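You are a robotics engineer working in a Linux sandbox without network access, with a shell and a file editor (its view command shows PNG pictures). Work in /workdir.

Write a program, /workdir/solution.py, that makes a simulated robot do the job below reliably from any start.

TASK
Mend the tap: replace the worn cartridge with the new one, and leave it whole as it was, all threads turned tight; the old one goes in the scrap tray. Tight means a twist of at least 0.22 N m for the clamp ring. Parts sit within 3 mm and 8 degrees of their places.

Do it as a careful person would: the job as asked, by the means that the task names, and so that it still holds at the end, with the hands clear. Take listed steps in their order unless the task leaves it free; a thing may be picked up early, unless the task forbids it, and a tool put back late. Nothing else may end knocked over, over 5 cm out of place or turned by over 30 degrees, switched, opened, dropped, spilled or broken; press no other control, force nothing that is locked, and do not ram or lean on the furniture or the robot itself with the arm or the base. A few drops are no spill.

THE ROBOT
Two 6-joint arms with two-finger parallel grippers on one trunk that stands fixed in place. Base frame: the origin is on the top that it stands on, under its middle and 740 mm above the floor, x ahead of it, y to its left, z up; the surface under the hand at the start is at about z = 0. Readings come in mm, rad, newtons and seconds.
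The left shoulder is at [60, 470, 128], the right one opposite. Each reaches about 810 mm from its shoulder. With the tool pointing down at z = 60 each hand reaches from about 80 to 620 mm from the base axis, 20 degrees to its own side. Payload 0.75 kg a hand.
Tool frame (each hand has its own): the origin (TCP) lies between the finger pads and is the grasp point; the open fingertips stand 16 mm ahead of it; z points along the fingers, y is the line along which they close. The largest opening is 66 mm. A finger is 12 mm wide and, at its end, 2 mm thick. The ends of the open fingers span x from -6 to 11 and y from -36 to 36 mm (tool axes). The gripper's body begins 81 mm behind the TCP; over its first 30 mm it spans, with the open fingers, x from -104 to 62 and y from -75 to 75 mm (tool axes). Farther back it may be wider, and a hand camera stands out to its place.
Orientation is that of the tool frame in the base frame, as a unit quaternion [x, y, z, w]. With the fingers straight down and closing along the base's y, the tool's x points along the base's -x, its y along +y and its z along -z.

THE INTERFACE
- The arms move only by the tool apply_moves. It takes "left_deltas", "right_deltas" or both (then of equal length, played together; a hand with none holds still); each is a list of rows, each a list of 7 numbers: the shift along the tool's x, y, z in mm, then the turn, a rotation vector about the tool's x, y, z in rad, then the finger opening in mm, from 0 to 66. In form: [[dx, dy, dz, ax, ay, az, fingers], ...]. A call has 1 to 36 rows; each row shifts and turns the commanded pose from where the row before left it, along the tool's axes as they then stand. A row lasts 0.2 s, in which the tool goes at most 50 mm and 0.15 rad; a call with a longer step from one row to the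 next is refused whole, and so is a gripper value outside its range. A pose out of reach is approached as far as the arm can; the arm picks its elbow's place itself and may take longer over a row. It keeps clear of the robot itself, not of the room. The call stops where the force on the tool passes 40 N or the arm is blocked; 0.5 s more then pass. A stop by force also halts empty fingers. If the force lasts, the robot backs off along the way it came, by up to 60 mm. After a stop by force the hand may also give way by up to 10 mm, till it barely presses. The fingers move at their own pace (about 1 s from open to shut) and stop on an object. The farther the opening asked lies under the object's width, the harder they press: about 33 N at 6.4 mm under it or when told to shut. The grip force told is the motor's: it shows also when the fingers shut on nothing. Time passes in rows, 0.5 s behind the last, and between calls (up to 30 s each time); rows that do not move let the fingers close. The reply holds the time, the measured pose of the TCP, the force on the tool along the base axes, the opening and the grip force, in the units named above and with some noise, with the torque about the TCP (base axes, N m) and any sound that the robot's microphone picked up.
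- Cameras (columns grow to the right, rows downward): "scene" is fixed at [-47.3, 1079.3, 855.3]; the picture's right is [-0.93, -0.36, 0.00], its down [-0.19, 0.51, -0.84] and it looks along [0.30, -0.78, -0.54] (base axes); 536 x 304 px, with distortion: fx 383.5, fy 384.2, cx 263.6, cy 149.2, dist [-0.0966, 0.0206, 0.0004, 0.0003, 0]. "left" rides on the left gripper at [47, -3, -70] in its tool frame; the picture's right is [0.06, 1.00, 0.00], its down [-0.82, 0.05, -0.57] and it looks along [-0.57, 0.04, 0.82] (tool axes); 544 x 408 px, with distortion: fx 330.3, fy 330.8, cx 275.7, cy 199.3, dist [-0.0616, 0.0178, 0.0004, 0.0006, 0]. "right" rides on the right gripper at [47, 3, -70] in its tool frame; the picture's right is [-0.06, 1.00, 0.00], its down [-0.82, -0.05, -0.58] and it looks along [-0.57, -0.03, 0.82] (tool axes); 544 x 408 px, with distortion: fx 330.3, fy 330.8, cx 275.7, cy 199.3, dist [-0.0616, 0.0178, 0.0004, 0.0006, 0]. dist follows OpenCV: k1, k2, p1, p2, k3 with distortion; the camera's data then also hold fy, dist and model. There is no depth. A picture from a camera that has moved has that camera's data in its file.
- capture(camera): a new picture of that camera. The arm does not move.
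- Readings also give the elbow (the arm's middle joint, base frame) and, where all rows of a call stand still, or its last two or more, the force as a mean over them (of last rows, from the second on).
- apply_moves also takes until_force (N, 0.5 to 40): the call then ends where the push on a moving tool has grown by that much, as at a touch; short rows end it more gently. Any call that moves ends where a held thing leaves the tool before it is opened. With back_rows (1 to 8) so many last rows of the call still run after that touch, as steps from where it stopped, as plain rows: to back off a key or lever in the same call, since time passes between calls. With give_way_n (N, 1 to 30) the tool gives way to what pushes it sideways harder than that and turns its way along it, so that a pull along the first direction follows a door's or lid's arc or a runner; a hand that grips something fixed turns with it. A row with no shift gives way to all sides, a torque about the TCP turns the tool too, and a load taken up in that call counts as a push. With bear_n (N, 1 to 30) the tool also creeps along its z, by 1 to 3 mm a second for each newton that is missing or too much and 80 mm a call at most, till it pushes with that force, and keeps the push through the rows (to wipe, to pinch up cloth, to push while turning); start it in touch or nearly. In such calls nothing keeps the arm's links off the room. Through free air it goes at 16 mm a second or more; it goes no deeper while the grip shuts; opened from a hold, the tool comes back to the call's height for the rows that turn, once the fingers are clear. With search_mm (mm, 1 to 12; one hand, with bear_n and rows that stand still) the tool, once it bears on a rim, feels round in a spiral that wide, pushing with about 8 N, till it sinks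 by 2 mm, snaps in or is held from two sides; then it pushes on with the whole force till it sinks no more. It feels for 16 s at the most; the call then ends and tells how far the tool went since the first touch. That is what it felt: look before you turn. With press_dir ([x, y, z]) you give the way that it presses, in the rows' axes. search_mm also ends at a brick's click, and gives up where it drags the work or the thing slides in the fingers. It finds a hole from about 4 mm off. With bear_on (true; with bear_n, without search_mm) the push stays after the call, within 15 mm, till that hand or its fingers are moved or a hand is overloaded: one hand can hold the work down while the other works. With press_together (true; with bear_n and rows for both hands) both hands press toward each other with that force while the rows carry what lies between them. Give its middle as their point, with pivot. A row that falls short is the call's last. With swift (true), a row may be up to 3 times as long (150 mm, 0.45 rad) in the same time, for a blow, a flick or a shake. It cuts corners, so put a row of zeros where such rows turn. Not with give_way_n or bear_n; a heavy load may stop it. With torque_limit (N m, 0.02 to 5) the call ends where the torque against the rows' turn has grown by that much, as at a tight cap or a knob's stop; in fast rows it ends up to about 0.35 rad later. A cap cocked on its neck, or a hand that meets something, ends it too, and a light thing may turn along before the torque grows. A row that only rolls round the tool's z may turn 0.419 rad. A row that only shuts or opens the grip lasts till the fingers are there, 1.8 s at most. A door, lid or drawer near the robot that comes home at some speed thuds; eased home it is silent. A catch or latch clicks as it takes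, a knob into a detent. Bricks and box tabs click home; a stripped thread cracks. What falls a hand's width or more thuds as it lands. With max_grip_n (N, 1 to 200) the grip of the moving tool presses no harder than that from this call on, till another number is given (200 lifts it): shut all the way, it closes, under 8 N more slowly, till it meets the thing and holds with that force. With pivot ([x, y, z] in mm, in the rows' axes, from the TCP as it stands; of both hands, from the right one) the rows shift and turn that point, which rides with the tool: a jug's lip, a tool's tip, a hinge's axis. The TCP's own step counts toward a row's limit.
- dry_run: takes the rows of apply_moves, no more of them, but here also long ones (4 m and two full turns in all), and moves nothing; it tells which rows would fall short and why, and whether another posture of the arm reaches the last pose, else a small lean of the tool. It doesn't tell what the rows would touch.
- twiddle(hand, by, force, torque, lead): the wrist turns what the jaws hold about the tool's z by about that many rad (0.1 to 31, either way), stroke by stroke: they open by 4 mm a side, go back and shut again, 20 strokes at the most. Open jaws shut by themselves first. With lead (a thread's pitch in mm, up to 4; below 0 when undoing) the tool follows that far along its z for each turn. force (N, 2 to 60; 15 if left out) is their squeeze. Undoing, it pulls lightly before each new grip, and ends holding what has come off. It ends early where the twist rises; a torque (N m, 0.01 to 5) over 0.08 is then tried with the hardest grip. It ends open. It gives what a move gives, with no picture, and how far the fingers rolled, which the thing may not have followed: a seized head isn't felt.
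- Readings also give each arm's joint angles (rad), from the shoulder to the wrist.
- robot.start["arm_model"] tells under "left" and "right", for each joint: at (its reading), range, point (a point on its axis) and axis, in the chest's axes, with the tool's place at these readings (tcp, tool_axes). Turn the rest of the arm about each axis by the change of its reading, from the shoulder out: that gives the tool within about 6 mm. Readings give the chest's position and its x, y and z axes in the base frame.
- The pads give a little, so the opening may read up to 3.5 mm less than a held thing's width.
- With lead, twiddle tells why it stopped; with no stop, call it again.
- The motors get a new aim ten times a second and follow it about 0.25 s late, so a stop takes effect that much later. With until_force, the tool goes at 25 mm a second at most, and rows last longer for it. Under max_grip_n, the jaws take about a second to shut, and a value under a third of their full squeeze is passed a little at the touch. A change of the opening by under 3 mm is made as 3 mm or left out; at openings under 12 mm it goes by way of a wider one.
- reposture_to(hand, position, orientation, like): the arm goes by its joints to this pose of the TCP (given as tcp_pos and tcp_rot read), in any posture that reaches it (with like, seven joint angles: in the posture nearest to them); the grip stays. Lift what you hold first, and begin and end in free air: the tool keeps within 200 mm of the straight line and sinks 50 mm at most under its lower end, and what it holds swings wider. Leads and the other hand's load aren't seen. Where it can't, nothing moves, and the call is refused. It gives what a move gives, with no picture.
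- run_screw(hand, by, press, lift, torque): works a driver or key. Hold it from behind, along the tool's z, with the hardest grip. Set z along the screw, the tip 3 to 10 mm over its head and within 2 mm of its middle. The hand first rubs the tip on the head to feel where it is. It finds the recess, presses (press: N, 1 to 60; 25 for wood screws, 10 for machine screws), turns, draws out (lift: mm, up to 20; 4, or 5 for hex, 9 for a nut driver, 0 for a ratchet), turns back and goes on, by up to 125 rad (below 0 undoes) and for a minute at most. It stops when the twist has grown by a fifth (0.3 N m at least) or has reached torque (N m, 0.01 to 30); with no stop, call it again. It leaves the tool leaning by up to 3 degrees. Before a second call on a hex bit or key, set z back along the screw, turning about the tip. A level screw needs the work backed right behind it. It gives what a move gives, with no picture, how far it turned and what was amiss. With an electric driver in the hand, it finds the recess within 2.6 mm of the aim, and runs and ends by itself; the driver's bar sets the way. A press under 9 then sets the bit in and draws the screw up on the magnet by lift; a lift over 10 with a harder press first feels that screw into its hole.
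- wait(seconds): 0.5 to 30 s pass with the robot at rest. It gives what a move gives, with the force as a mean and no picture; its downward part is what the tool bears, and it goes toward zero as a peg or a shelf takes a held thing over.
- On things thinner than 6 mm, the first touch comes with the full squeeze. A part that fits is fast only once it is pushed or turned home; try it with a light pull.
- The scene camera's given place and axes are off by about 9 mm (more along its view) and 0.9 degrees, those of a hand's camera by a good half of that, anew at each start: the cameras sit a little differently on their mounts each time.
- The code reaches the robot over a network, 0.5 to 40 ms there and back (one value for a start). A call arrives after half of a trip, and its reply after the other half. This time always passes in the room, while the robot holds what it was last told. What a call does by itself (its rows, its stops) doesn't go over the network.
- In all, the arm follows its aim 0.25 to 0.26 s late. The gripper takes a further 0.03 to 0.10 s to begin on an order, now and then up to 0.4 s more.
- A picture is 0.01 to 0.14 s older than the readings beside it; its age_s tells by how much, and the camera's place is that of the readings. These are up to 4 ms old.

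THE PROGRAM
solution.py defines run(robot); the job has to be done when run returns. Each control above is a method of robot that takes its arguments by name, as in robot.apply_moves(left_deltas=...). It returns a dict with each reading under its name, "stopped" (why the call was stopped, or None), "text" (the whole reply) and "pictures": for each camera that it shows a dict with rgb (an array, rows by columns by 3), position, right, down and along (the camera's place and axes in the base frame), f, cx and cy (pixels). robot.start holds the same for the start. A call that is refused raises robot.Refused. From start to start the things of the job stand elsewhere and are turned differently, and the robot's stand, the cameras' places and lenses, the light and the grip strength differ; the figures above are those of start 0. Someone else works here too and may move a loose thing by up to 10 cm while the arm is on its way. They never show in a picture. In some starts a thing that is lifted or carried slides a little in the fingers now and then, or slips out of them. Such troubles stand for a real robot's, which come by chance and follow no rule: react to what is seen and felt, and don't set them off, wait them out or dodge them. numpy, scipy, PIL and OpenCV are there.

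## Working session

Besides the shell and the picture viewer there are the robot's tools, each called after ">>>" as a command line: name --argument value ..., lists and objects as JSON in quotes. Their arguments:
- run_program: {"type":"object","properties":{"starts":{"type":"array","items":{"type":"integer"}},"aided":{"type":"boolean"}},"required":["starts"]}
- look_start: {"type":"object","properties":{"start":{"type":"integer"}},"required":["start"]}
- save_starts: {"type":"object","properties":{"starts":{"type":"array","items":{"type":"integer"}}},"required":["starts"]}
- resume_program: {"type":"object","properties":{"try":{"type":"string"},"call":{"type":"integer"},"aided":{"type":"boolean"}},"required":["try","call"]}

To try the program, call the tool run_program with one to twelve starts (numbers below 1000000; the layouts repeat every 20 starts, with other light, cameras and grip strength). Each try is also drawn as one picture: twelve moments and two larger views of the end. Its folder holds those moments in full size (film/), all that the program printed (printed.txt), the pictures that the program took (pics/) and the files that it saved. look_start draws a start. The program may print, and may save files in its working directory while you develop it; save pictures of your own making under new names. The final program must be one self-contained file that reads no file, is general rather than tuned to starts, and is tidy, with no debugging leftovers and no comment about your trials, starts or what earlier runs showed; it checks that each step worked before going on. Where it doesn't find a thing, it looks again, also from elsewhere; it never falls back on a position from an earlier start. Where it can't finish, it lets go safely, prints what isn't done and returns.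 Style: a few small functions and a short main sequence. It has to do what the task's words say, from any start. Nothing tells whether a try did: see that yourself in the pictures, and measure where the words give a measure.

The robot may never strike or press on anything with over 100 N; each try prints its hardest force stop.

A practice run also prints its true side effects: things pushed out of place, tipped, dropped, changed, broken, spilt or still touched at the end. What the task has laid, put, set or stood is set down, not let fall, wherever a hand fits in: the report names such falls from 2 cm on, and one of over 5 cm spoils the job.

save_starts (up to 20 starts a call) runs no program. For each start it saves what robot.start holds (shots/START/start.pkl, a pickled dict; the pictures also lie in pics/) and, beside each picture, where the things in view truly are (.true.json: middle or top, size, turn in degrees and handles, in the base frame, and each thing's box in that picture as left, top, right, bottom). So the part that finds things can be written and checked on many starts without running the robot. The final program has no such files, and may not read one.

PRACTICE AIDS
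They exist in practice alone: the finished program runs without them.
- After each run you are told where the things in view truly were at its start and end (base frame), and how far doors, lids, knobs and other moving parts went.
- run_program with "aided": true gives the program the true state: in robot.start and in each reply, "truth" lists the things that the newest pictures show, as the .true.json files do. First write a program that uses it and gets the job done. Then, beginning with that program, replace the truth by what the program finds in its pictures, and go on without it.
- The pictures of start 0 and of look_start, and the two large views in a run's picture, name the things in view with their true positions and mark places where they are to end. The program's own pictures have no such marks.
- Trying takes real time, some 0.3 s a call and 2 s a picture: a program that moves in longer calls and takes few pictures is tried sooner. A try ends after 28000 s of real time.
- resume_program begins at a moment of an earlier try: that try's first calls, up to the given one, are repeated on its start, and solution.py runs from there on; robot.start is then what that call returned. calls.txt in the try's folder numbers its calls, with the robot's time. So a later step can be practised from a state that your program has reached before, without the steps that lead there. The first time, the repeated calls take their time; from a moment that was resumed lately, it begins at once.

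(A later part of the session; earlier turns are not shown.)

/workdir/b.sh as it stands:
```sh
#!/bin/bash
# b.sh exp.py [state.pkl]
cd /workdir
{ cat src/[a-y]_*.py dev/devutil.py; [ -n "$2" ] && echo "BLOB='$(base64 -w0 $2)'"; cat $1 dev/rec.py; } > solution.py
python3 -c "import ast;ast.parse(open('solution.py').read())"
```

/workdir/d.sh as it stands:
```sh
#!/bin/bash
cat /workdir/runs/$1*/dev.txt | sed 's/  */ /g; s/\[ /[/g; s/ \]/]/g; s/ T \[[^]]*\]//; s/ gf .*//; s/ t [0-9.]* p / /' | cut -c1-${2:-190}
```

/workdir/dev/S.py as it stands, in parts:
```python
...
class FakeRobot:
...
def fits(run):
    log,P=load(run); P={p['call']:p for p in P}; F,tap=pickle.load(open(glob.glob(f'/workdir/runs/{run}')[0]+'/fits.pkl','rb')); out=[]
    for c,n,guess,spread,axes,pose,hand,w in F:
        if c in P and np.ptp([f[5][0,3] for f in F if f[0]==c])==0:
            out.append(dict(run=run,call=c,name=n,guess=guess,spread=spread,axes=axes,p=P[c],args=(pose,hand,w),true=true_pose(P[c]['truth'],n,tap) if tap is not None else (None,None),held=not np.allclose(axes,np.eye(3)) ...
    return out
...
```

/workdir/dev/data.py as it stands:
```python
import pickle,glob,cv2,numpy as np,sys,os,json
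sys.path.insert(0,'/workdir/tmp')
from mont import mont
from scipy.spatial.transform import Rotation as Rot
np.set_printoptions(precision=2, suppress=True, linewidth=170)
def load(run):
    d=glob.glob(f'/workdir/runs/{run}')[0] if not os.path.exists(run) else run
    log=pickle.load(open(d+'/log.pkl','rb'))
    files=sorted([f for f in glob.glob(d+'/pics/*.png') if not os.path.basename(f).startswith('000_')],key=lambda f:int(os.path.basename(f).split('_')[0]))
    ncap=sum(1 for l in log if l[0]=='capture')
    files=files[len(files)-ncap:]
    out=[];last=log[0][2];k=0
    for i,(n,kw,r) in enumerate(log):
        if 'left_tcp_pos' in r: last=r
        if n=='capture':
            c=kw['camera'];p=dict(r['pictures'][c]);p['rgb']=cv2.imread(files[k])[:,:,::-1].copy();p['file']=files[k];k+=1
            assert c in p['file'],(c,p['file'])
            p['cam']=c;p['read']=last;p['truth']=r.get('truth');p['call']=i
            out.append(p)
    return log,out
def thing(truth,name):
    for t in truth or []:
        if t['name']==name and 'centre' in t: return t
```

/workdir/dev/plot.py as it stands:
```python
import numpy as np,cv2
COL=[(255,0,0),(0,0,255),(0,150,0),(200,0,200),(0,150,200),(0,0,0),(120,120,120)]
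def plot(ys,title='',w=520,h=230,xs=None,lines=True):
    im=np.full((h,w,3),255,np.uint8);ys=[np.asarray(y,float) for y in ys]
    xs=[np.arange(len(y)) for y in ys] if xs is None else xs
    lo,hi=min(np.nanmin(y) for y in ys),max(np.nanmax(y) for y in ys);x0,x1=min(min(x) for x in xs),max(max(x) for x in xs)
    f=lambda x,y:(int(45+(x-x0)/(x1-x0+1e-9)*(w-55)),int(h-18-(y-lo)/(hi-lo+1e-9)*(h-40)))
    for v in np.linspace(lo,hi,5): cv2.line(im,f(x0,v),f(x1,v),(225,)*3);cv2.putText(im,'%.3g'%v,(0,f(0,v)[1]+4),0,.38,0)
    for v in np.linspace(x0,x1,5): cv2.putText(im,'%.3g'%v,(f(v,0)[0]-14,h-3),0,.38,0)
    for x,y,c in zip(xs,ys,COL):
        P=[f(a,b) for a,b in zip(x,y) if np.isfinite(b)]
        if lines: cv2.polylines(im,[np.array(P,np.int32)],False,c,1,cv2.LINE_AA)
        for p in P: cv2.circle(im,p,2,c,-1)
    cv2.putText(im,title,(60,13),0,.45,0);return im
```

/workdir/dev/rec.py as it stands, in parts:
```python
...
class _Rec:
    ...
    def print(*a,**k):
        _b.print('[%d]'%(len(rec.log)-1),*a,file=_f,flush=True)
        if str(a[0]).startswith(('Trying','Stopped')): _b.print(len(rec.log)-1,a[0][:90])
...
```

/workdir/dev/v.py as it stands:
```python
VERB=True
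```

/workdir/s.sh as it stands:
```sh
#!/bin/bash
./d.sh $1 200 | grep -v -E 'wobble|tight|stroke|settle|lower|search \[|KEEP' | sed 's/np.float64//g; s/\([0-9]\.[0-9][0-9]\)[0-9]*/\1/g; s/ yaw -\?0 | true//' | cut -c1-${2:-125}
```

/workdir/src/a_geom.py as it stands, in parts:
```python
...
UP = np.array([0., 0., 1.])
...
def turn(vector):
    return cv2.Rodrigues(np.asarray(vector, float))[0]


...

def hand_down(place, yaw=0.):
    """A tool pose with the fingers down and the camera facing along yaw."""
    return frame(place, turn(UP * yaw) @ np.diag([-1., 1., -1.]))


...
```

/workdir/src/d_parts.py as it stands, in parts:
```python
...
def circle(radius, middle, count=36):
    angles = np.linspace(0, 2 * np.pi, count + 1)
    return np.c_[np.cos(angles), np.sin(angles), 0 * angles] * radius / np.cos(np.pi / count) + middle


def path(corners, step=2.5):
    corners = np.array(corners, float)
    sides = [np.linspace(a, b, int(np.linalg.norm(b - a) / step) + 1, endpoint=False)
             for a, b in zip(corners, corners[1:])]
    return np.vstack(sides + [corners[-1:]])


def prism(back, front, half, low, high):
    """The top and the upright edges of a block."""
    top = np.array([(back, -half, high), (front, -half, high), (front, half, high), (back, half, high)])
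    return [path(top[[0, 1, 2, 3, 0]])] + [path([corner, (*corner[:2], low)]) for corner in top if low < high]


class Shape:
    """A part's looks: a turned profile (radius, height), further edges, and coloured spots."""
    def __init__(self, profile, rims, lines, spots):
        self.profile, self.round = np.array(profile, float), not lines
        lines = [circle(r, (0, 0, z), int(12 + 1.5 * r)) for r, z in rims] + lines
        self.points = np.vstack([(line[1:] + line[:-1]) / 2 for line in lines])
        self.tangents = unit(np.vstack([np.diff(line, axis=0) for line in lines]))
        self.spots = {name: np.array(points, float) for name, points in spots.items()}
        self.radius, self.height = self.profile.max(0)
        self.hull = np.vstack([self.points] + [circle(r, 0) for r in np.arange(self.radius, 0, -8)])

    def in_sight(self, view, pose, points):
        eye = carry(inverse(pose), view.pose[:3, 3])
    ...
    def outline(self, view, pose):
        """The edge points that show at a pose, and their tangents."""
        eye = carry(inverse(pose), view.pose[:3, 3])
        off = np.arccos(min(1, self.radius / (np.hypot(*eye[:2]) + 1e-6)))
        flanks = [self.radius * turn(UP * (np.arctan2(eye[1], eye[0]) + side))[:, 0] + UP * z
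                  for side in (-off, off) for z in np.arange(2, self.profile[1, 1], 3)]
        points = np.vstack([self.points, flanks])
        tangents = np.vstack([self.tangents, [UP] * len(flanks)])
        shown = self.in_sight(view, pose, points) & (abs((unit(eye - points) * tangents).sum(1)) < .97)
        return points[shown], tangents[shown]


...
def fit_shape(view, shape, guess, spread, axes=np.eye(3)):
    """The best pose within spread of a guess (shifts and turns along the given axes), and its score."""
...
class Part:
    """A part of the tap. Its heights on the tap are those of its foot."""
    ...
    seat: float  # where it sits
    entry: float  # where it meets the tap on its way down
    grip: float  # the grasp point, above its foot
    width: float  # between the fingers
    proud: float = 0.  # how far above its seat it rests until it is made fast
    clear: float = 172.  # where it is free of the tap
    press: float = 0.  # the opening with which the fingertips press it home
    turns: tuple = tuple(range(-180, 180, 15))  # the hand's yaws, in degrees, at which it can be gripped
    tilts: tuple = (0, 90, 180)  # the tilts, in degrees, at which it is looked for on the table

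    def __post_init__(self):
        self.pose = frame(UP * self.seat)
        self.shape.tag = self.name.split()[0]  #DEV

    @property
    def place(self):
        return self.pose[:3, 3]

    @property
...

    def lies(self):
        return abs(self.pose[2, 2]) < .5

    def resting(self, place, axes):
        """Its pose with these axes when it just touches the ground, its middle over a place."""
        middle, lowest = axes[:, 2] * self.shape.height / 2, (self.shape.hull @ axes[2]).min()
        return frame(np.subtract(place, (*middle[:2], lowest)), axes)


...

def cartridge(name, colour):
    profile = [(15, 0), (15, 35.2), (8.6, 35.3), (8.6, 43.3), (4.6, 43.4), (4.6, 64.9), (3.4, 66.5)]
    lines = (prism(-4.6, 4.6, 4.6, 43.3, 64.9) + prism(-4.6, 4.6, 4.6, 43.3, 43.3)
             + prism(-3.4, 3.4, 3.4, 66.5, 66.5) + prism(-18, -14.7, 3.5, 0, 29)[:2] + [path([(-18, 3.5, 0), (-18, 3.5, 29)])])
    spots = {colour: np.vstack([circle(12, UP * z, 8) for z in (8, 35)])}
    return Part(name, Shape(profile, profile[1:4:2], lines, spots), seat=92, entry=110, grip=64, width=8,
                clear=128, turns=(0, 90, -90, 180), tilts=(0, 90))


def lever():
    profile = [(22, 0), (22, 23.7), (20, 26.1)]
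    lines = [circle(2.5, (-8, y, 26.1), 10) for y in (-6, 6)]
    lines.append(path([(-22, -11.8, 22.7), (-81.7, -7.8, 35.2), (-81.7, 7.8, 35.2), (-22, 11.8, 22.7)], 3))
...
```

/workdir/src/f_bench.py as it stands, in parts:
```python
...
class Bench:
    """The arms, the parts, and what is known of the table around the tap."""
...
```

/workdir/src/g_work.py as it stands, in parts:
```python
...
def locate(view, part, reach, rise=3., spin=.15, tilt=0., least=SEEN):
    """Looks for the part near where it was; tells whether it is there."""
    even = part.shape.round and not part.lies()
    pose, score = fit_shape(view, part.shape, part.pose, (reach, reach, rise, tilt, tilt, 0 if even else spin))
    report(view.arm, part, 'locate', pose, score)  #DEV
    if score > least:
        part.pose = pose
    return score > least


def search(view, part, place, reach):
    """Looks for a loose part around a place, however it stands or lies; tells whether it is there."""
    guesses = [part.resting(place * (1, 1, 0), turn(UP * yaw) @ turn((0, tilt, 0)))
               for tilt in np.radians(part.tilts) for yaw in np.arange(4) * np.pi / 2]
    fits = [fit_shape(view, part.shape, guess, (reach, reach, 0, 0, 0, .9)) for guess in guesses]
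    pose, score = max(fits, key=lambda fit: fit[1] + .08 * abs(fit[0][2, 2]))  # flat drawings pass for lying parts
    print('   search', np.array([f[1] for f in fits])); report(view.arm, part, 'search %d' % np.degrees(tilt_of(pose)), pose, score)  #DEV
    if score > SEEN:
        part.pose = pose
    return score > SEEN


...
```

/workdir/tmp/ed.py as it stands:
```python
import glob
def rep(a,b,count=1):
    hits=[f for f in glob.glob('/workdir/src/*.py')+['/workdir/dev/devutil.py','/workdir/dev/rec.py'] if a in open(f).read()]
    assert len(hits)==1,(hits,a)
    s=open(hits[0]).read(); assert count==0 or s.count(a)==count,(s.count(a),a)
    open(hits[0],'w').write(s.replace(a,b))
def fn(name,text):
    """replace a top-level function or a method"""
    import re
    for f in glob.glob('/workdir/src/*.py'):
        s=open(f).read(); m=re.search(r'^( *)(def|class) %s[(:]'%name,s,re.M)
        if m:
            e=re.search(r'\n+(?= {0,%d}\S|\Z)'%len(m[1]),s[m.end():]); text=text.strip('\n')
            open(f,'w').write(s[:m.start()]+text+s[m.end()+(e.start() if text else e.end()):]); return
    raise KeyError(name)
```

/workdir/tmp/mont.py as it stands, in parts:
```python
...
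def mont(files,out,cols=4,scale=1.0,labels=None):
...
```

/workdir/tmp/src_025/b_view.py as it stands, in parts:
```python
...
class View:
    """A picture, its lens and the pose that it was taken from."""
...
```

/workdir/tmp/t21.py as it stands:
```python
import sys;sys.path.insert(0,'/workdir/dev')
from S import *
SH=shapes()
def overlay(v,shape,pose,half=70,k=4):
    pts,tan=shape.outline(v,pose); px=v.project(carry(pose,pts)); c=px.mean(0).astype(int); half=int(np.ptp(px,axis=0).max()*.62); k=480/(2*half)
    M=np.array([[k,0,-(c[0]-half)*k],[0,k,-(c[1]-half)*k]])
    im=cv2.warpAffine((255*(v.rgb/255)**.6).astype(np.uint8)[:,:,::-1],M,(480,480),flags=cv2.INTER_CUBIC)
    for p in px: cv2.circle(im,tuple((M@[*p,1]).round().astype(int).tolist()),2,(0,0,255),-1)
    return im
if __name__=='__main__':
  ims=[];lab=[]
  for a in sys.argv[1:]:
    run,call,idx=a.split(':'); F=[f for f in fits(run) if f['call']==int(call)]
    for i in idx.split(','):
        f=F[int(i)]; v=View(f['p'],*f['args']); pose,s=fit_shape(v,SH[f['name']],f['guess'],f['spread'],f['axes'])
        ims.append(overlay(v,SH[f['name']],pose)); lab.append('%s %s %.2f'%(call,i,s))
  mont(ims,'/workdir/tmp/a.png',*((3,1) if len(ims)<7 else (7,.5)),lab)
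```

```bash
cd /workdir; ./s.sh 030_start133 | grep -v ground | head -90
```

```text
[0] BRING worn cartridge to_table
[5] locate worn l 0.39 [1.3 -0.5 93.2] tilt [-0.5 0.4] ERR [1.5 -0.3 1.4] tilt 0 
[11] locate worn l 0.53 [0.6 -0.7 92.2] tilt [0.3 0.2] ERR [1.2 -0.5 0.4] tilt 0 
[13] held worn l 0.48 [0.4 -0.7 91.8] tilt [0.9 0.5] ERR [1.4 -0.4 0.] tilt 0 hand [1.9 -0.6 63.6]
[14] lift l [4.43 -0.86 194.05] tilt [0.26 0.45] yaw -0.1 F [-10.7 17.8 -8.2] w 8.0
[15] held worn l 0.46 [2.5 -0.9 130.9] tilt [0.2 0.1] ERR [1.1 0.2 0.2] tilt 0 hand [1.4 -0.3 63.2]
[17] held worn l 0.49 [-31.2 277.3 73.5] tilt [0.4 -0.4] ERR [2.5 0. -1.3] yaw 2 | true tilt 1 hand [1.5 -0.3 62.8]
[19] held worn l 0.45 [-16.2 275.4 28.8] tilt [-0.2 0.3] ERR [2.2 -0.3 -1.9] yaw -3 | true tilt 1 hand [1.7 -0.1 63.5]
[26] held worn l 0.46 [-14. 275.6 -1.3] tilt [0.3 -0.1] ERR [2.6 0.6 -1.] yaw -3 | true tilt 1 hand [2.2 0.3 63.5]
[28] TOPPLE worn cartridge
[30] locate worn l 0.43 [-14.4 276.6 -0.] tilt [0. -0.] ERR [1.1 0.6 0.3] yaw 1 | true tilt 0 
[31] topple grip ((0.0), (0.70)) 0.39
[33] locate worn l 0.45 [-14.2 276.4 -2.] tilt [-0. -0.] ERR [1.3 0.3 -1.8] tilt 0 
[36] locate worn l 0.43 [-14.4 275.9 -2.3] tilt [0. -0.] ERR [1.1 -0.1 -2.] tilt 0 
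[38] held worn l 0.28 [-14.6 276.9 -1.8] tilt [0.3 -0.3] ERR [1. 0.7 -1.5] tilt 0 hand [-32.4 0.4 50.8]
[41] held worn l 0.28 [17.7 265.7 99.1] tilt [-56.3 -1.9] ERR [0.7 -0.4 -0.2] yaw -11 | true tilt 80 hand [-32.6 0.5 50.7]
[43] held worn l 0.30 [14.7 274.6 45.9] tilt [-56.3 -2.6] ERR [0.7 -0.9 -0.7] yaw -2 | true tilt 80 hand [-32.9 0.3 51.1]
[50] held worn l 0.21 [27.5 271.4 15.] tilt [-56.9 1.3] ERR [9.3 -1.7 -2.8] yaw -40 | true tilt 82 hand [-40.4 -3.3 56.4]
[52] TOPPLED
[52] BRING worn cartridge to_tray
[56] search 89 worn l 0.28 [19. 276.4 15.1] tilt [-57.2 -2.9] ERR [1.8 0.7 -0.4] yaw 131 | true tilt 90 
[58] search 89 worn l 0.31 [21.4 276.5 15.1] tilt [-57.2 -3.3] ERR [4.2 0.6 -0.4] yaw -158 | true tilt 90 
[59] grip [3.14 0.87] 72.8
[61] locate worn l 0.39 [18.3 274.1 17.7] tilt [-57.2 -2.7] ERR [1.1 -1.5 2.2] yaw -136 | true tilt 90 
[64] locate worn l 0.37 [18.2 274.2 17.4] tilt [-57.2 -2.6] ERR [1. -1.3 1.9] yaw 169 | true tilt 90 
[66] held worn l 0.16 [20.6 273.4 18.2] tilt [-57.3 -1.2] ERR [2.4 -1.3 1.8] yaw 43 | true tilt 90 hand [-41.6 -1.4 45.3]
[66] held worn l 0.17 [17.7 271.3 26.5] tilt [-56.7 0.3] ERR [-0.4 -2.6 6.3] yaw 13 | true tilt 90 hand [-44.6 -3.4 37.]
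[66] Trying again: the worn cartridge is not properly in the fingers.
[66] BRING worn cartridge to_tray
[71] held worn l 0.26 [-1.9 280.4 72.3] tilt [-13.4 3.2] ERR [4.7 0.3 -2.1] yaw 180 | true tilt 13 hand [-39.6 -0.5 44.2]
[73] held worn l 0.26 [-9.1 274.3 31.3] tilt [-9.4 0.9] ERR [4.9 0.8 -0.7] yaw 178 | true tilt 9 hand [-38.7 -0.7 43.6]
[80] held worn l 0.25 [-10.6 276.3 0.2] tilt [-10.5 -0.7] ERR [4.8 -0.1 -1.8] yaw 178 | true tilt 9 hand [-39.5 -0.1 44.]
[86] search 0 worn l 0.43 [-8.2 276.9 -0.] tilt [0. -0.] ERR [2.3 0.8 0.3] tilt 0 
[88] search 0 worn l 0.46 [-9.2 276.2 0.] tilt [0. 0.] ERR [4.3 0.3 0.2] yaw -180 | true tilt 0 
[89] grip [0. 0.] 0.0
[91] locate worn l 0.43 [-9.8 275.2 -1.2] tilt [0. 0.] ERR [3.7 -0.7 -0.9] yaw -180 | true tilt 0 
[94] locate worn l 0.46 [-10. 275.5 -0.9] tilt [0. 0.] ERR [3.5 -0.4 -0.7] yaw -179 | true tilt 0 
[96] held worn l 0.45 [-10.1 275.8 -0.5] tilt [0.2 0.6] ERR [3.5 0.2 -0.2] yaw 179 | true tilt 0 hand [3.4 0.2 61.5]
[99] held worn l 0.46 [-160. -30.6 77.4] tilt [-0.9 0.7] ERR [1.2 2.1 0.6] yaw -180 | true tilt 1 hand [4. 0.3 62.3]
[101] held worn l 0.43 [-185.8 -14.4 15.8] tilt [-0.2 -0.9] ERR [0.9 2.3 2.1] yaw 179 | true tilt 1 hand [3.7 0.4 62.]
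[108] held worn l 0.38 [-186.4 -14.6 1.] tilt [-0.1 -0.7] ERR [0.3 2.3 1.3] yaw -179 | true tilt 1 hand [3.7 0.4 62.8]
[110] BRING worn cartridge to_tray
[115] locate worn r 0.42 [-185.3 -13.3 0.] tilt [0. -0.] ERR [1.4 3. 0.3] yaw 179 | true tilt 0 
[116] grip [0. 0.] 0.0
[118] locate worn r 0.40 [-186.6 -13.2 1.8] tilt [0. -0.] ERR [0.1 3.1 2.] yaw -180 | true tilt 0 
[121] locate worn r 0.33 [-186.6 -13.4 1.5] tilt [0. -0.] ERR [0.2 2.9 1.8] yaw -180 | true tilt 0 
[123] held worn r 0.30 [-187.7 -13.6 2.] tilt [0.9 0.7] ERR [0.4 3.2 2.2] yaw -174 | true tilt 0 hand [1.4 -0.4 62.1]
[126] tray True [-107.66 -199.68 0.] [-107. -197. 0.5] yaw 39 tilt 0
[128] held worn r 0.30 [-108.9 -194. 84.5] tilt [-0.8 -0.5] ERR [-3.9 -0.3 0.7] yaw -175 | true tilt 1 hand [1.8 -0.7 62.1]
[130] held worn r 0.35 [-107.7 -194.8 34.] tilt [-1.8 -0.1] ERR [-4.2 0. 2.2] yaw -171 | true tilt 1 hand [1.1 -0.9 61.3]
[136] held worn r 0.30 [-109.5 -198.5 5.] tilt [1.9 -0.2] ERR [-4. 0.4 0.2] yaw -170 | true tilt 2 hand [2. -1.5 62.5]
[140] tray True [-106.61 -198.42 0.] [-107. -197. 0.5] yaw 39 tilt 0
[141] TOPPLE new cartridge
[143] locate new l 0.42 [-23.5 119. 0.] tilt [0. -0.] ERR [0. 1.8 0.3] yaw -87 | true tilt 0 
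[145] locate new l 0.45 [-23.6 118.5 -0.8] tilt [0. -0.] ERR [-0.1 1.4 -0.6] yaw -93 | true tilt 0 
[145] key [0.06 2.18 -0.03 0.12]
[146] topple grip ((-1.57), (0.70)) 0.29
[148] locate new l 0.45 [-23.9 118.2 -1.1] tilt [0. 0.] ERR [1.3 -0.3 -0.9] yaw -1 | true tilt 0 
[151] locate new l 0.47 [-24.3 118.1 -1.6] tilt [0. 0.] ERR [0.9 -0.4 -1.4] yaw -1 | true tilt 0 
[153] held new l 0.27 [-23.6 118.9 -3.] tilt [-0.8 -0.8] ERR [1.1 1. -2.8] tilt 0 hand [-33.2 1. 51.5]
[156] held new l 0.24 [9.7 270.8 103.8] tilt [-55.9 -7.7] ERR [2.4 -0.1 -0.7] yaw 14 | true tilt 80 hand [-33.2 1.6 51.5]
[158] held new l 0.29 [13.3 278.3 42.] tilt [-55.9 -7.9] ERR [1.1 0.2 -1.3] yaw 4 | true tilt 80 hand [-32.3 1.2 51.1]
[165] held new l 0.32 [20.6 279.5 13.9] tilt [-56.1 -8.8] ERR [2.3 -0.1 -0.6] yaw 4 | true tilt 82 hand [-33.4 1.1 51.5]
[167] TOPPLED
[167] BRING new cartridge to_tap
[171] search 0 new l 0.19 [1.4 270.6 0.] tilt [0. -0.] ERR [11.9 3.5 19.3] tilt 90 
[173] search 0 new l -0.01 [18.6 299. -0.] tilt [0. 0.] ERR [30.4 33.5 19.2] yaw -86 | true tilt 90 
[175] search 0 new l 0.18 [-19.3 282.6 0.] tilt [-0. 0.] ERR [-8.8 15.2 19.2] yaw 10 | true tilt 90 
[177] search 0 new l 0.13 [-4.9 262.3 -0.] tilt [0. -0.] ERR [8.6 -4.4 19.2] yaw -176 | true tilt 90 
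[179] search 0 new l -0.04 [16.4 272.9 0.] tilt [-0. -0.] ERR [27.7 4.5 19.2] yaw 59 | true tilt 90 
[181] search 90 new l -0.10 [195.1 370.7 15.1] tilt [53.4 -20.9] ERR [238.1 91.6 2.6] yaw 176 | true tilt 90 
[183] search 0 new l -0.19 [-128. 545.4 -0.] tilt [0. 0.] ERR [-117.1 277.4 19.3] yaw 37 | true tilt 90 
[185] search 90 new l 0.01 [-130.7 209.6 15.1] tilt [57.2 -3.5] ERR [-85.6 -59.4 2.6] yaw 86 | true tilt 90 
[187] search 0 new l -0.11 [-67. 17.7 0.] tilt [-0. 0.] ERR [-54. -248.2 19.3] yaw -138 | true tilt 90 
[189] search 0 new l -0.14 [199.1 5.8 -0.] tilt [-0. 0.] ERR [210.9 -259.7 19.2] yaw -89 | true tilt 90 
[191] search 0 new l -0.16 [292.2 252.5 -0.] tilt [0. -0.] ERR [303. -15.4 19.2] yaw 31 | true tilt 90 
[191] Trying again: the new cartridge is nowhere to be seen.
[191] BRING new cartridge to_tap
[193] locate new l 0.16 [-6.3 268.6 -0.] tilt [0. -0.] ERR [4.3 1.3 19.3] yaw 6 | true tilt 90 
[193] search 0 new l 0.21 [1.8 268.8 0.] tilt [0. -0.] ERR [12.3 1.8 19.3] yaw -6 | true tilt 90 
[195] locate new l -0.20 [-1.9 284.4 -0.] tilt [-0. 0.] ERR [8.6 17.4 19.2] yaw -6 | true tilt 90 
[195] search 0 new l 0.00 [5.9 284.9 0.] tilt [-0. -0.] ERR [16.5 17.6 19.2] yaw 8 | true tilt 90 
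[197] locate new l 0.25 [-14.3 269.8 -0.] tilt [0. 0.] ERR [-3.8 2.4 19.3] yaw 10 | true tilt 90 
[197] search 0 new l 0.19 [-19.2 269.3 -0.] tilt [-0. -0.] ERR [-7.6 3.7 19.3] yaw -79 | true tilt 90 
[199] locate new l 0.03 [-21.9 267.1 -0.] tilt [-0. 0.] ERR [-11.4 0.2 19.2] yaw -9 | true tilt 90 
[199] search 0 new l 0.12 [0.5 267.1 -0.] tilt [0. 0.] ERR [13.9 0.7 19.2] yaw -164 | true tilt 90 
[201] locate new l -0.25 [-2.5 284.4 0.] tilt [-0. -0.] ERR [8. 17.2 19.2] yaw 2 | true tilt 90 
[201] search 0 new l -0.05 [16.9 271.9 0.] tilt [0. -0.] ERR [28.1 3.6 19.2] yaw 52 | true tilt 90 
[203] locate new l -0.36 [-7.2 268.5 -0.] tilt [0. -0.] ERR [3.3 1.1 19.2] yaw 7 | true tilt 90 
[203] search 90 new l -0.09 [199.1 368.8 15.1] tilt [53.4 -20.8] ERR [242. 89.8 2.6] yaw 85 | true tilt 90 
```

```bash
cd /workdir; ./d.sh 030_start133 | grep -E '^\[(171|175|177|193|197|56|58)\] search \[' ; python3 tmp/t21.py 030_start133:171:6 030_start133:175:6 030_start133:56:6 030_start133:58:6 030_start133:66:0 030_start133:153:0
```

```text
[56] search [0.16 0.17 0.16 0.18 0.18 0.12 0.28 0.15]
[58] search [0.15 0.16 0.13 0.13 0.15 0.13 0.31 0.16]
[171] search [0.19 0.18 0.18 0.19 0.23 0.13 0.26 0.13]
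[175] search [0.18 0.13 0.11 0.16 0.09 0.09 0.18 0.08]
[177] search [0.03 0.04 0.13 0.02 0.14 -0.09 0.18 -0.09]
[193] search [0.21 0.21 0.2 0.19 0.21 0.11 0.25 0.14]
[197] search [0.18 0.18 0.17 0.19 0.09 0.06 0.17 0.08]
```

View /workdir/tmp/a.png

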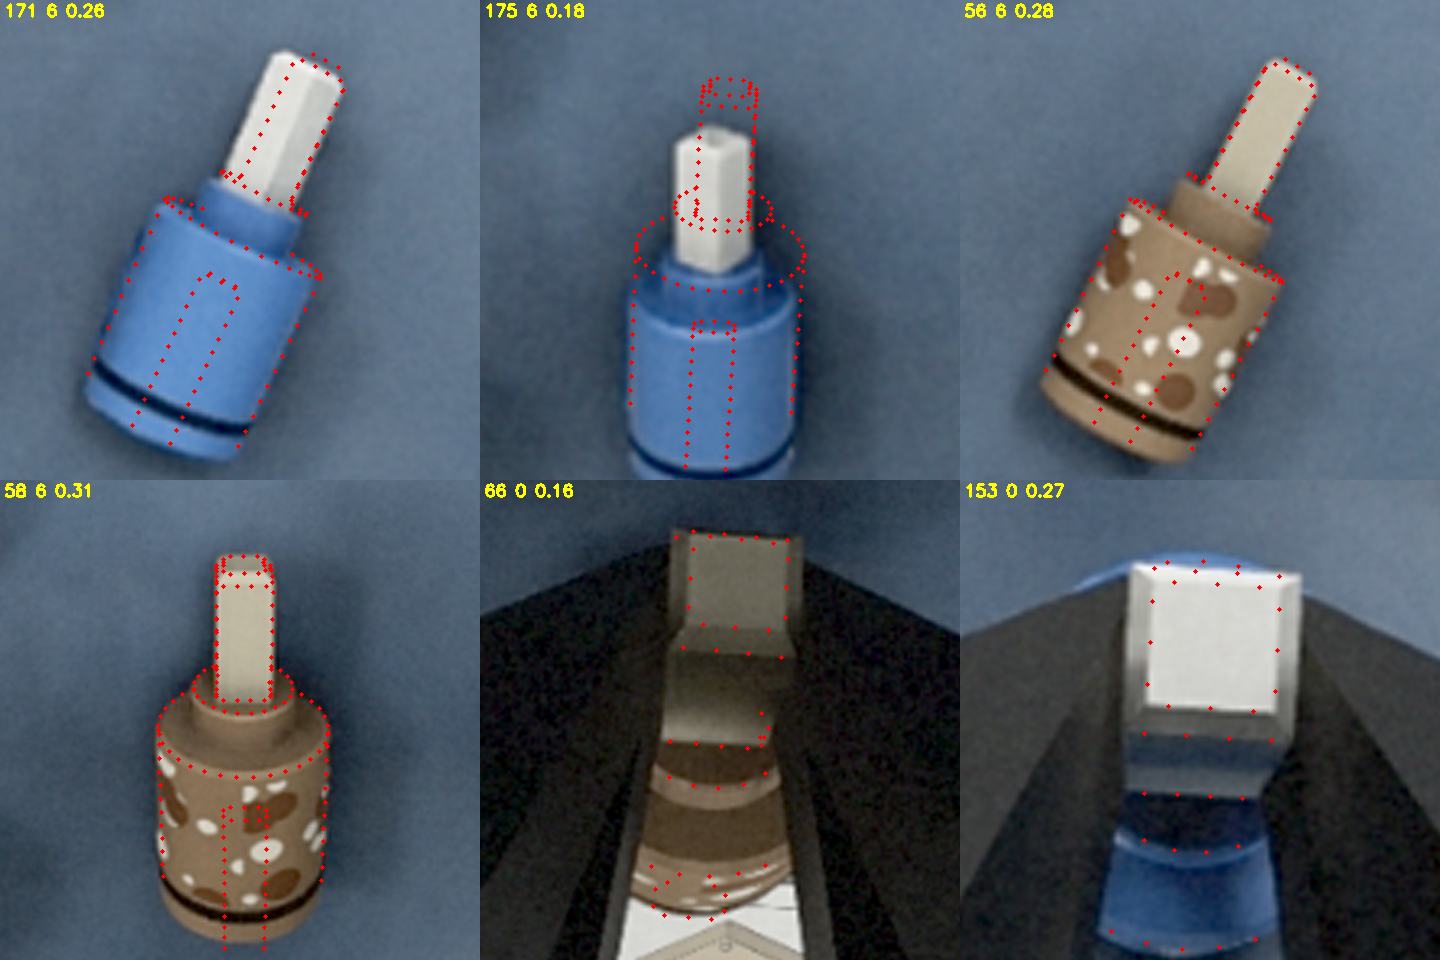

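```bash
cd /workdir; sed -i 's/tilts=(0, 90))/tilts=(0, -90))/' src/d_parts.py; ls runs/030_start133/keep*; ./b.sh dev/v.py runs/030_start133/keep_326.pkl
```

```text
runs/030_start133/keep_159.pkl
runs/030_start133/keep_211.pkl
runs/030_start133/keep_299.pkl
runs/030_start133/keep_326.pkl
```

>>> resume_program --try "030_start133" --call 326 --aided true

```text
start 133: the program ran to its end; ended at 957 s after 151 calls; force stops 0; side effects: none; picture: runs/031_start133/film.png
truly, at the start (base frame, mm): new cartridge middle [275.0, 117.0, 33.0], turned 7.0 degrees; tap lever middle [270.0, 0.0, 157.0], turned -90.0 degrees; chrome shroud middle [300.0, 0.0, 115.0], turned -90.0 degrees; scrap tray middle [193.0, -197.0, 13.0], turned -51.0 degrees; leaflet middle [547.0, 146.0, 133.0], turned -97.0 degrees
truly, at the end (base frame, mm): new cartridge middle [288.0, 267.0, 14.0], turned -84.0 degrees; tap lever middle [205.0, 196.0, 18.0], turned -90.0 degrees; clamp ring middle [323.0, 191.0, 17.0], turned -167.0 degrees; chrome shroud middle [193.0, 110.0, 23.0], turned -90.0 degrees; worn cartridge middle [193.0, -198.0, 37.0], turned 79.0 degrees; scrap tray top [193.0, -197.0, 4.0], turned -51.0 degrees; scrap tray middle [193.0, -197.0, 13.0], turned -51.0 degrees; leaflet middle [547.0, 146.0, 133.0], turned -97.0 degrees
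26 Trying again: the new cartridge is nowhere to be seen.
36 Trying again: the new cartridge is no longer where it was.
64 Trying again: the new cartridge is nowhere to be seen.
92 Trying again: the new cartridge is nowhere to be seen.
120 Trying again: the new cartridge is nowhere to be seen.
148 Trying again: the new cartridge is nowhere to be seen.
148 Stopped, as the new cartridge is nowhere to be seen. Not done:
```

```bash
cd /workdir; ./s.sh 031_start133 | grep -v ground | head -40
```

```text
[0] BRING new cartridge to_tap
[4] search 90 new l 0.30 [22. 272.5 18.] tilt [-57.2 -3.9] ERR [0.8 3.3 2.5] yaw 159 | true tilt 90 
[6] search 0 new l 0.22 [-13.6 270.8 -0.] tilt [0. -0.] ERR [-3. 3.3 19.2] yaw 14 | true tilt 90 
[8] search 89 new l -0.04 [-16.8 287.9 18.] tilt [55.8 13.2] ERR [27.5 28.6 2.5] yaw 157 | true tilt 90 
[10] search 0 new l 0.18 [-24.8 268.8 0.] tilt [-0. -0.] ERR [-13.1 3.3 19.3] yaw -86 | true tilt 90 
[12] search 89 new l 0.19 [22.6 270.2 18.] tilt [-57.1 -5.] ERR [1.5 0.3 2.5] yaw 7 | true tilt 90 
[14] search 0 new l -0.02 [34.6 275.5 -0.] tilt [0. 0.] ERR [47.9 7.7 19.2] yaw 141 | true tilt 90 
[16] search 0 new l -0.23 [222.4 453.9 0.] tilt [-0. -0.] 
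[18] search 89 new l -0.11 [76.9 596.8 18.] tilt [31.6 47.8] 
[20] search 90 new l -0.09 [-213.4 32.1 18.] tilt [-16.4 -54.9] ERR [-210.9 -266.8 2.5] yaw -68 | true tilt 90 
[22] search 0 new l -0.10 [-31.2 -29.7 0.] tilt [0. 0.] ERR [-17.7 -296.5 19.3] yaw -179 | true tilt 90 
[24] search 0 new l -0.16 [267.4 79.6 0.] tilt [0. 0.] ERR [278.5 -186.2 19.3] yaw -60 | true tilt 90 
[26] search 0 new l -0.14 [285.9 227.4 -0.] tilt [0. 0.] 
[26] Trying again: the new cartridge is nowhere to be seen.
[26] BRING new cartridge to_tap
[28] locate new l 0.17 [-5.9 265.8 -0.] tilt [-0. -0.] ERR [4.6 -1.2 19.2] yaw -5 | true tilt 90 
[28] search 90 new l 0.31 [22.5 273.3 18.] tilt [-56.7 -7.9] ERR [1.6 1.7 2.5] yaw -93 | true tilt 90 
[30] search 89 new l 0.32 [20.7 272.8 18.] tilt [-56.7 -7.9] ERR [-0.2 1.2 2.5] yaw -78 | true tilt 90 
[31] grip [0. 0.87] 69.7
[33] locate new l 0.27 [14.7 270.2 16.3] tilt [-56.7 -8.2] ERR [-6.2 -1.5 0.8] yaw -56 | true tilt 90 
[36] locate new l 0.22 [13.3 272.9 13.3] tilt [-56. -12.] ERR [-7.3 -1.1 -2.2] yaw -31 | true tilt 90 
[36] Trying again: the new cartridge is no longer where it was.
[36] BRING new cartridge to_tap
[40] search 90 new l 0.30 [23. 273.8 18.] tilt [-56.7 -8.2] ERR [2.1 2.1 2.5] yaw -143 | true tilt 90 
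[42] search 0 new l 0.24 [-13.4 268.7 0.] tilt [-0. 0.] ERR [-2.8 1.3 19.2] yaw 9 | true tilt 90 
[44] search 0 new l 0.13 [5.4 283.4 -0.] tilt [-0. 0.] ERR [18.2 15.1 19.2] yaw 117 | true tilt 90 
[46] search 0 new l 0.16 [-25.7 267.3 -0.] tilt [-0. -0.] ERR [-14. 1.8 19.3] yaw -87 | true tilt 90 
[48] search 0 new l 0.10 [-5.8 257.9 0.] tilt [0. -0.] ERR [7.7 -9.5 19.2] yaw 160 | true tilt 90 
[50] search 0 new l 0.11 [34.1 275.2 -0.] tilt [0. -0.] ERR [47.5 7.7 19.2] yaw 152 | true tilt 90 
[52] search 0 new l -0.18 [267.4 371.3 0.] tilt [-0. 0.] 
[54] search 0 new l -0.16 [-126. 537. 0.] tilt [0. -0.] 
[56] search 0 new l -0.20 [-267.8 186.3 -0.] tilt [-0. -0.] ERR [-255.7 -82.2 19.2] yaw 88 | true tilt 90 
[58] search 0 new l -0.16 [-105.3 151.6 -0.] tilt [0. 0.] ERR [-92. -116.2 19.2] yaw 143 | true tilt 90 
[60] search 90 new l -0.04 [-8.5 -42.5 18.] tilt [-57.3 1.8] ERR [-29.7 -308.4 2.5] yaw 111 | true tilt 90 
[62] search 90 new l -0.07 [189.2 9.3 18.] tilt [46. -34.2] ERR [227.9 -277.6 2.5] yaw -67 | true tilt 90 
[64] search 0 new l -0.16 [286.4 234.6 -0.] tilt [0. -0.] 
[64] Trying again: the new cartridge is nowhere to be seen.
[64] BRING new cartridge to_tap
[68] locate new l 0.13 [-9.9 265.5 -0.] tilt [-0. -0.] ERR [0.6 -1.6 19.2] yaw -4 | true tilt 90 
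[68] search 89 new l 0.32 [22.1 273. 18.] tilt [-56.8 -7.7] ERR [1.2 1.5 2.5] yaw 54 | true tilt 90 
```

```bash
cd /workdir/tmp && cat > e41.py <<'E'
from ed import *
rep('''        off = np.arccos(min(1, self.radius / (np.hypot(*eye[:2]) + 1e-6)))
        flanks = [self.radius * turn(UP * (np.arctan2(eye[1], eye[0]) + side))[:, 0] + UP * z
                  for side in (-off, off) for z in np.arange(2, self.profile[1, 1], 3)]''','''        radii, heights = self.walls.T
        off = np.arccos(np.minimum(1, radii / (np.hypot(*eye[:2]) + 1e-6)))
        flanks = np.vstack([np.c_[radii * np.cos(angles), radii * np.sin(angles), heights]
                            for angles in np.arctan2(eye[1], eye[0]) + np.array([-off, off])])''')
rep('''        self.radius, self.height = self.profile.max(0)
''','''        self.radius, self.height = self.profile.max(0)
        self.walls = np.array([(r, z) for (r, low), (upper, high) in zip(profile, profile[1:])
                               if r == upper > 5 for z in np.arange(low + 2, high, 3)])
''')
fn('cartridge','''
def cartridge(name, colour):
    body = [(15, 0), (15, 35.2), (8.6, 35.3), (8.6, 43.3)]
    stem = prism(-4.6, 4.6, 4.6, 43.3, 64.9) + prism(-4.6, 4.6, 4.6, 43.3, 43.3) + prism(-3.4, 3.4, 3.4, 66.5, 66.5)
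    key = prism(-18, -14.7, 3.5, 0, 29)[:2] + [path([(-18, 3.5, 0), (-18, 3.5, 29)])]
    spots = {colour: np.vstack([circle(12, UP * z, 8) for z in (8, 35)])}
    standing = Shape(body + [(4.6, 43.4), (4.6, 64.9), (3.4, 66.5)], body[1::2], stem + key, spots)
    rolled = Shape(body + [(5.3, 43.4), (5.3, 66)], body + [(15, 3.5), (15, 5.5), (5.3, 66)], [],
                   {colour: np.vstack([circle(11, UP * z, 12) for z in (12, 20, 28)])})
    return Part(name, standing, seat=92, entry=110, grip=64, width=8, clear=128,
                turns=(0, 90, -90, 180), tilts=(0, 90), rolled=rolled)
''')
rep('''  # the tilts, in degrees, at which it is looked for on the table
''','''  # the tilts, in degrees, at which it is looked for on the table
    rolled: Shape = None  # its looks when it lies, whichever side is up
''')
rep('''    def resting(self''','''    def looks(self, pose):
        return self.rolled if self.rolled and lies(pose) else self.shape

    def resting(self''')
rep('''    def lies(self):
        return abs(self.pose[2, 2]) < .5

''','')
rep('''def hand_down(''','''def lies(pose):
    return abs(pose[2, 2]) < .5


def hand_down(''')
rep("part.lies()","lies(part.pose)",0)
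rep("    pose, score = fit_shape(view, part.shape, part.pose, (reach, reach, rise, tilt, tilt, 0 if even else spin))",
"    spread = (reach, reach, rise, tilt, tilt, 0 if even else spin)\n    pose, score = fit_shape(view, part.looks(part.pose), part.pose, spread)")
rep("fit_shape(view, part.shape, guess, (reach","fit_shape(view, part.looks(guess), guess, (reach")
rep("        self.shape.tag = self.name.split()[0]  #DEV","        self.shape.tag = (self.rolled or self.shape).tag = self.name.split()[0]  #DEV")
E
python3 e41.py; cd ..; cat > tmp/t25.py <<'E'
import sys;sys.path.insert(0,'/workdir/dev');sys.path.insert(0,'/workdir/tmp')
from S import *
from t21 import overlay
b=Bench(FakeRobot(pickle.load(open('/workdir/shots/1/start.pkl','rb')))); parts={p.shape.tag:p for p in b.parts}
ims=[];lab=[]
for run,calls in (('030_start133',(56,58,61,64)),('031_start133',(4,6,10,12,30,33,36,42,46,48))):
    F={f['call']:f for f in fits(run)}
    for c in calls:
        f=F[c]; v=View(f['p'],*f['args']); part=parts[f['name']]; place=np.array([-5,260,0])
        guesses=[part.resting(place, turn(UP * yaw) @ turn((0, tilt, 0))) for tilt in np.radians(part.tilts) for yaw in np.arange(4) * np.pi / 2]
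        fs=[fit_shape(v,part.looks(g),g,(35,35,0,0,0,.9)) for g in guesses[3:]]
        pose,s=max(fs,key=lambda f:f[1]+.08*abs(f[0][2,2]))
        print(run,c,np.array([x[1] for x in fs]),pose[:3,3],pose[:3,2]); ims.append(overlay(v,part.looks(pose),pose)); lab.append('%d %.2f'%(c,s))
mont(ims,'/workdir/tmp/a.png',7,.5,lab)
E
python3 tmp/t25.py
```

```text
030_start133 56 [0.16 0.18 0.23 0.35 0.24] [ 19.03 276.33  15.06] [-1.   -0.05 -0.  ]
030_start133 58 [0.13 0.24 0.18 0.32 0.18] [ 21.37 276.33  15.06] [-1.   -0.05 -0.  ]
030_start133 61 [0.08 0.32 0.17 0.33 0.14] [ 21.41 274.98  15.06] [-1.   -0.05 -0.  ]
030_start133 64 [0.06 0.27 0.12 0.28 0.12] [ 37.37 276.15  15.06] [-1.   -0.05  0.  ]
031_start133 4 [0.19 0.21 0.29 0.36 0.27] [ 22.6  272.75  15.06] [-1.   -0.09 -0.  ]
031_start133 6 [0.21 0.31 0.23 0.36 0.24] [ 20.34 271.73  15.06] [-1.   -0.08  0.  ]
031_start133 10 [0.29 0.28 0.26 0.33 0.26] [ -3.33 271.18   0.  ] [-0. -0.  1.]
031_start133 12 [0.12 0.15 0.12 0.09 0.14] [ -2.78 264.81   0.  ] [ 0. -0.  1.]
031_start133 30 [0.21 0.33 0.21 0.35 0.21] [ 20.19 271.73  15.06] [-1.   -0.08  0.  ]
031_start133 33 [0.13 0.35 0.17 0.33 0.16] [-23.42 265.73  15.06] [ 0.99  0.11 -0.  ]
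031_start133 36 [-0.06  0.3   0.19  0.27  0.16] [-26.23 265.63  15.06] [ 0.99  0.12 -0.  ]
031_start133 42 [0.23 0.31 0.26 0.34 0.25] [ 17.26 272.    15.06] [-0.99 -0.12  0.  ]
031_start133 46 [0.25 0.26 0.22 0.34 0.23] [ 18.55 272.45  15.06] [-1.   -0.08  0.  ]
031_start133 48 [0.08 0.11 0.13 0.08 0.04] [ -3.16 268.26  -0.  ] [0. 0. 1.]
```

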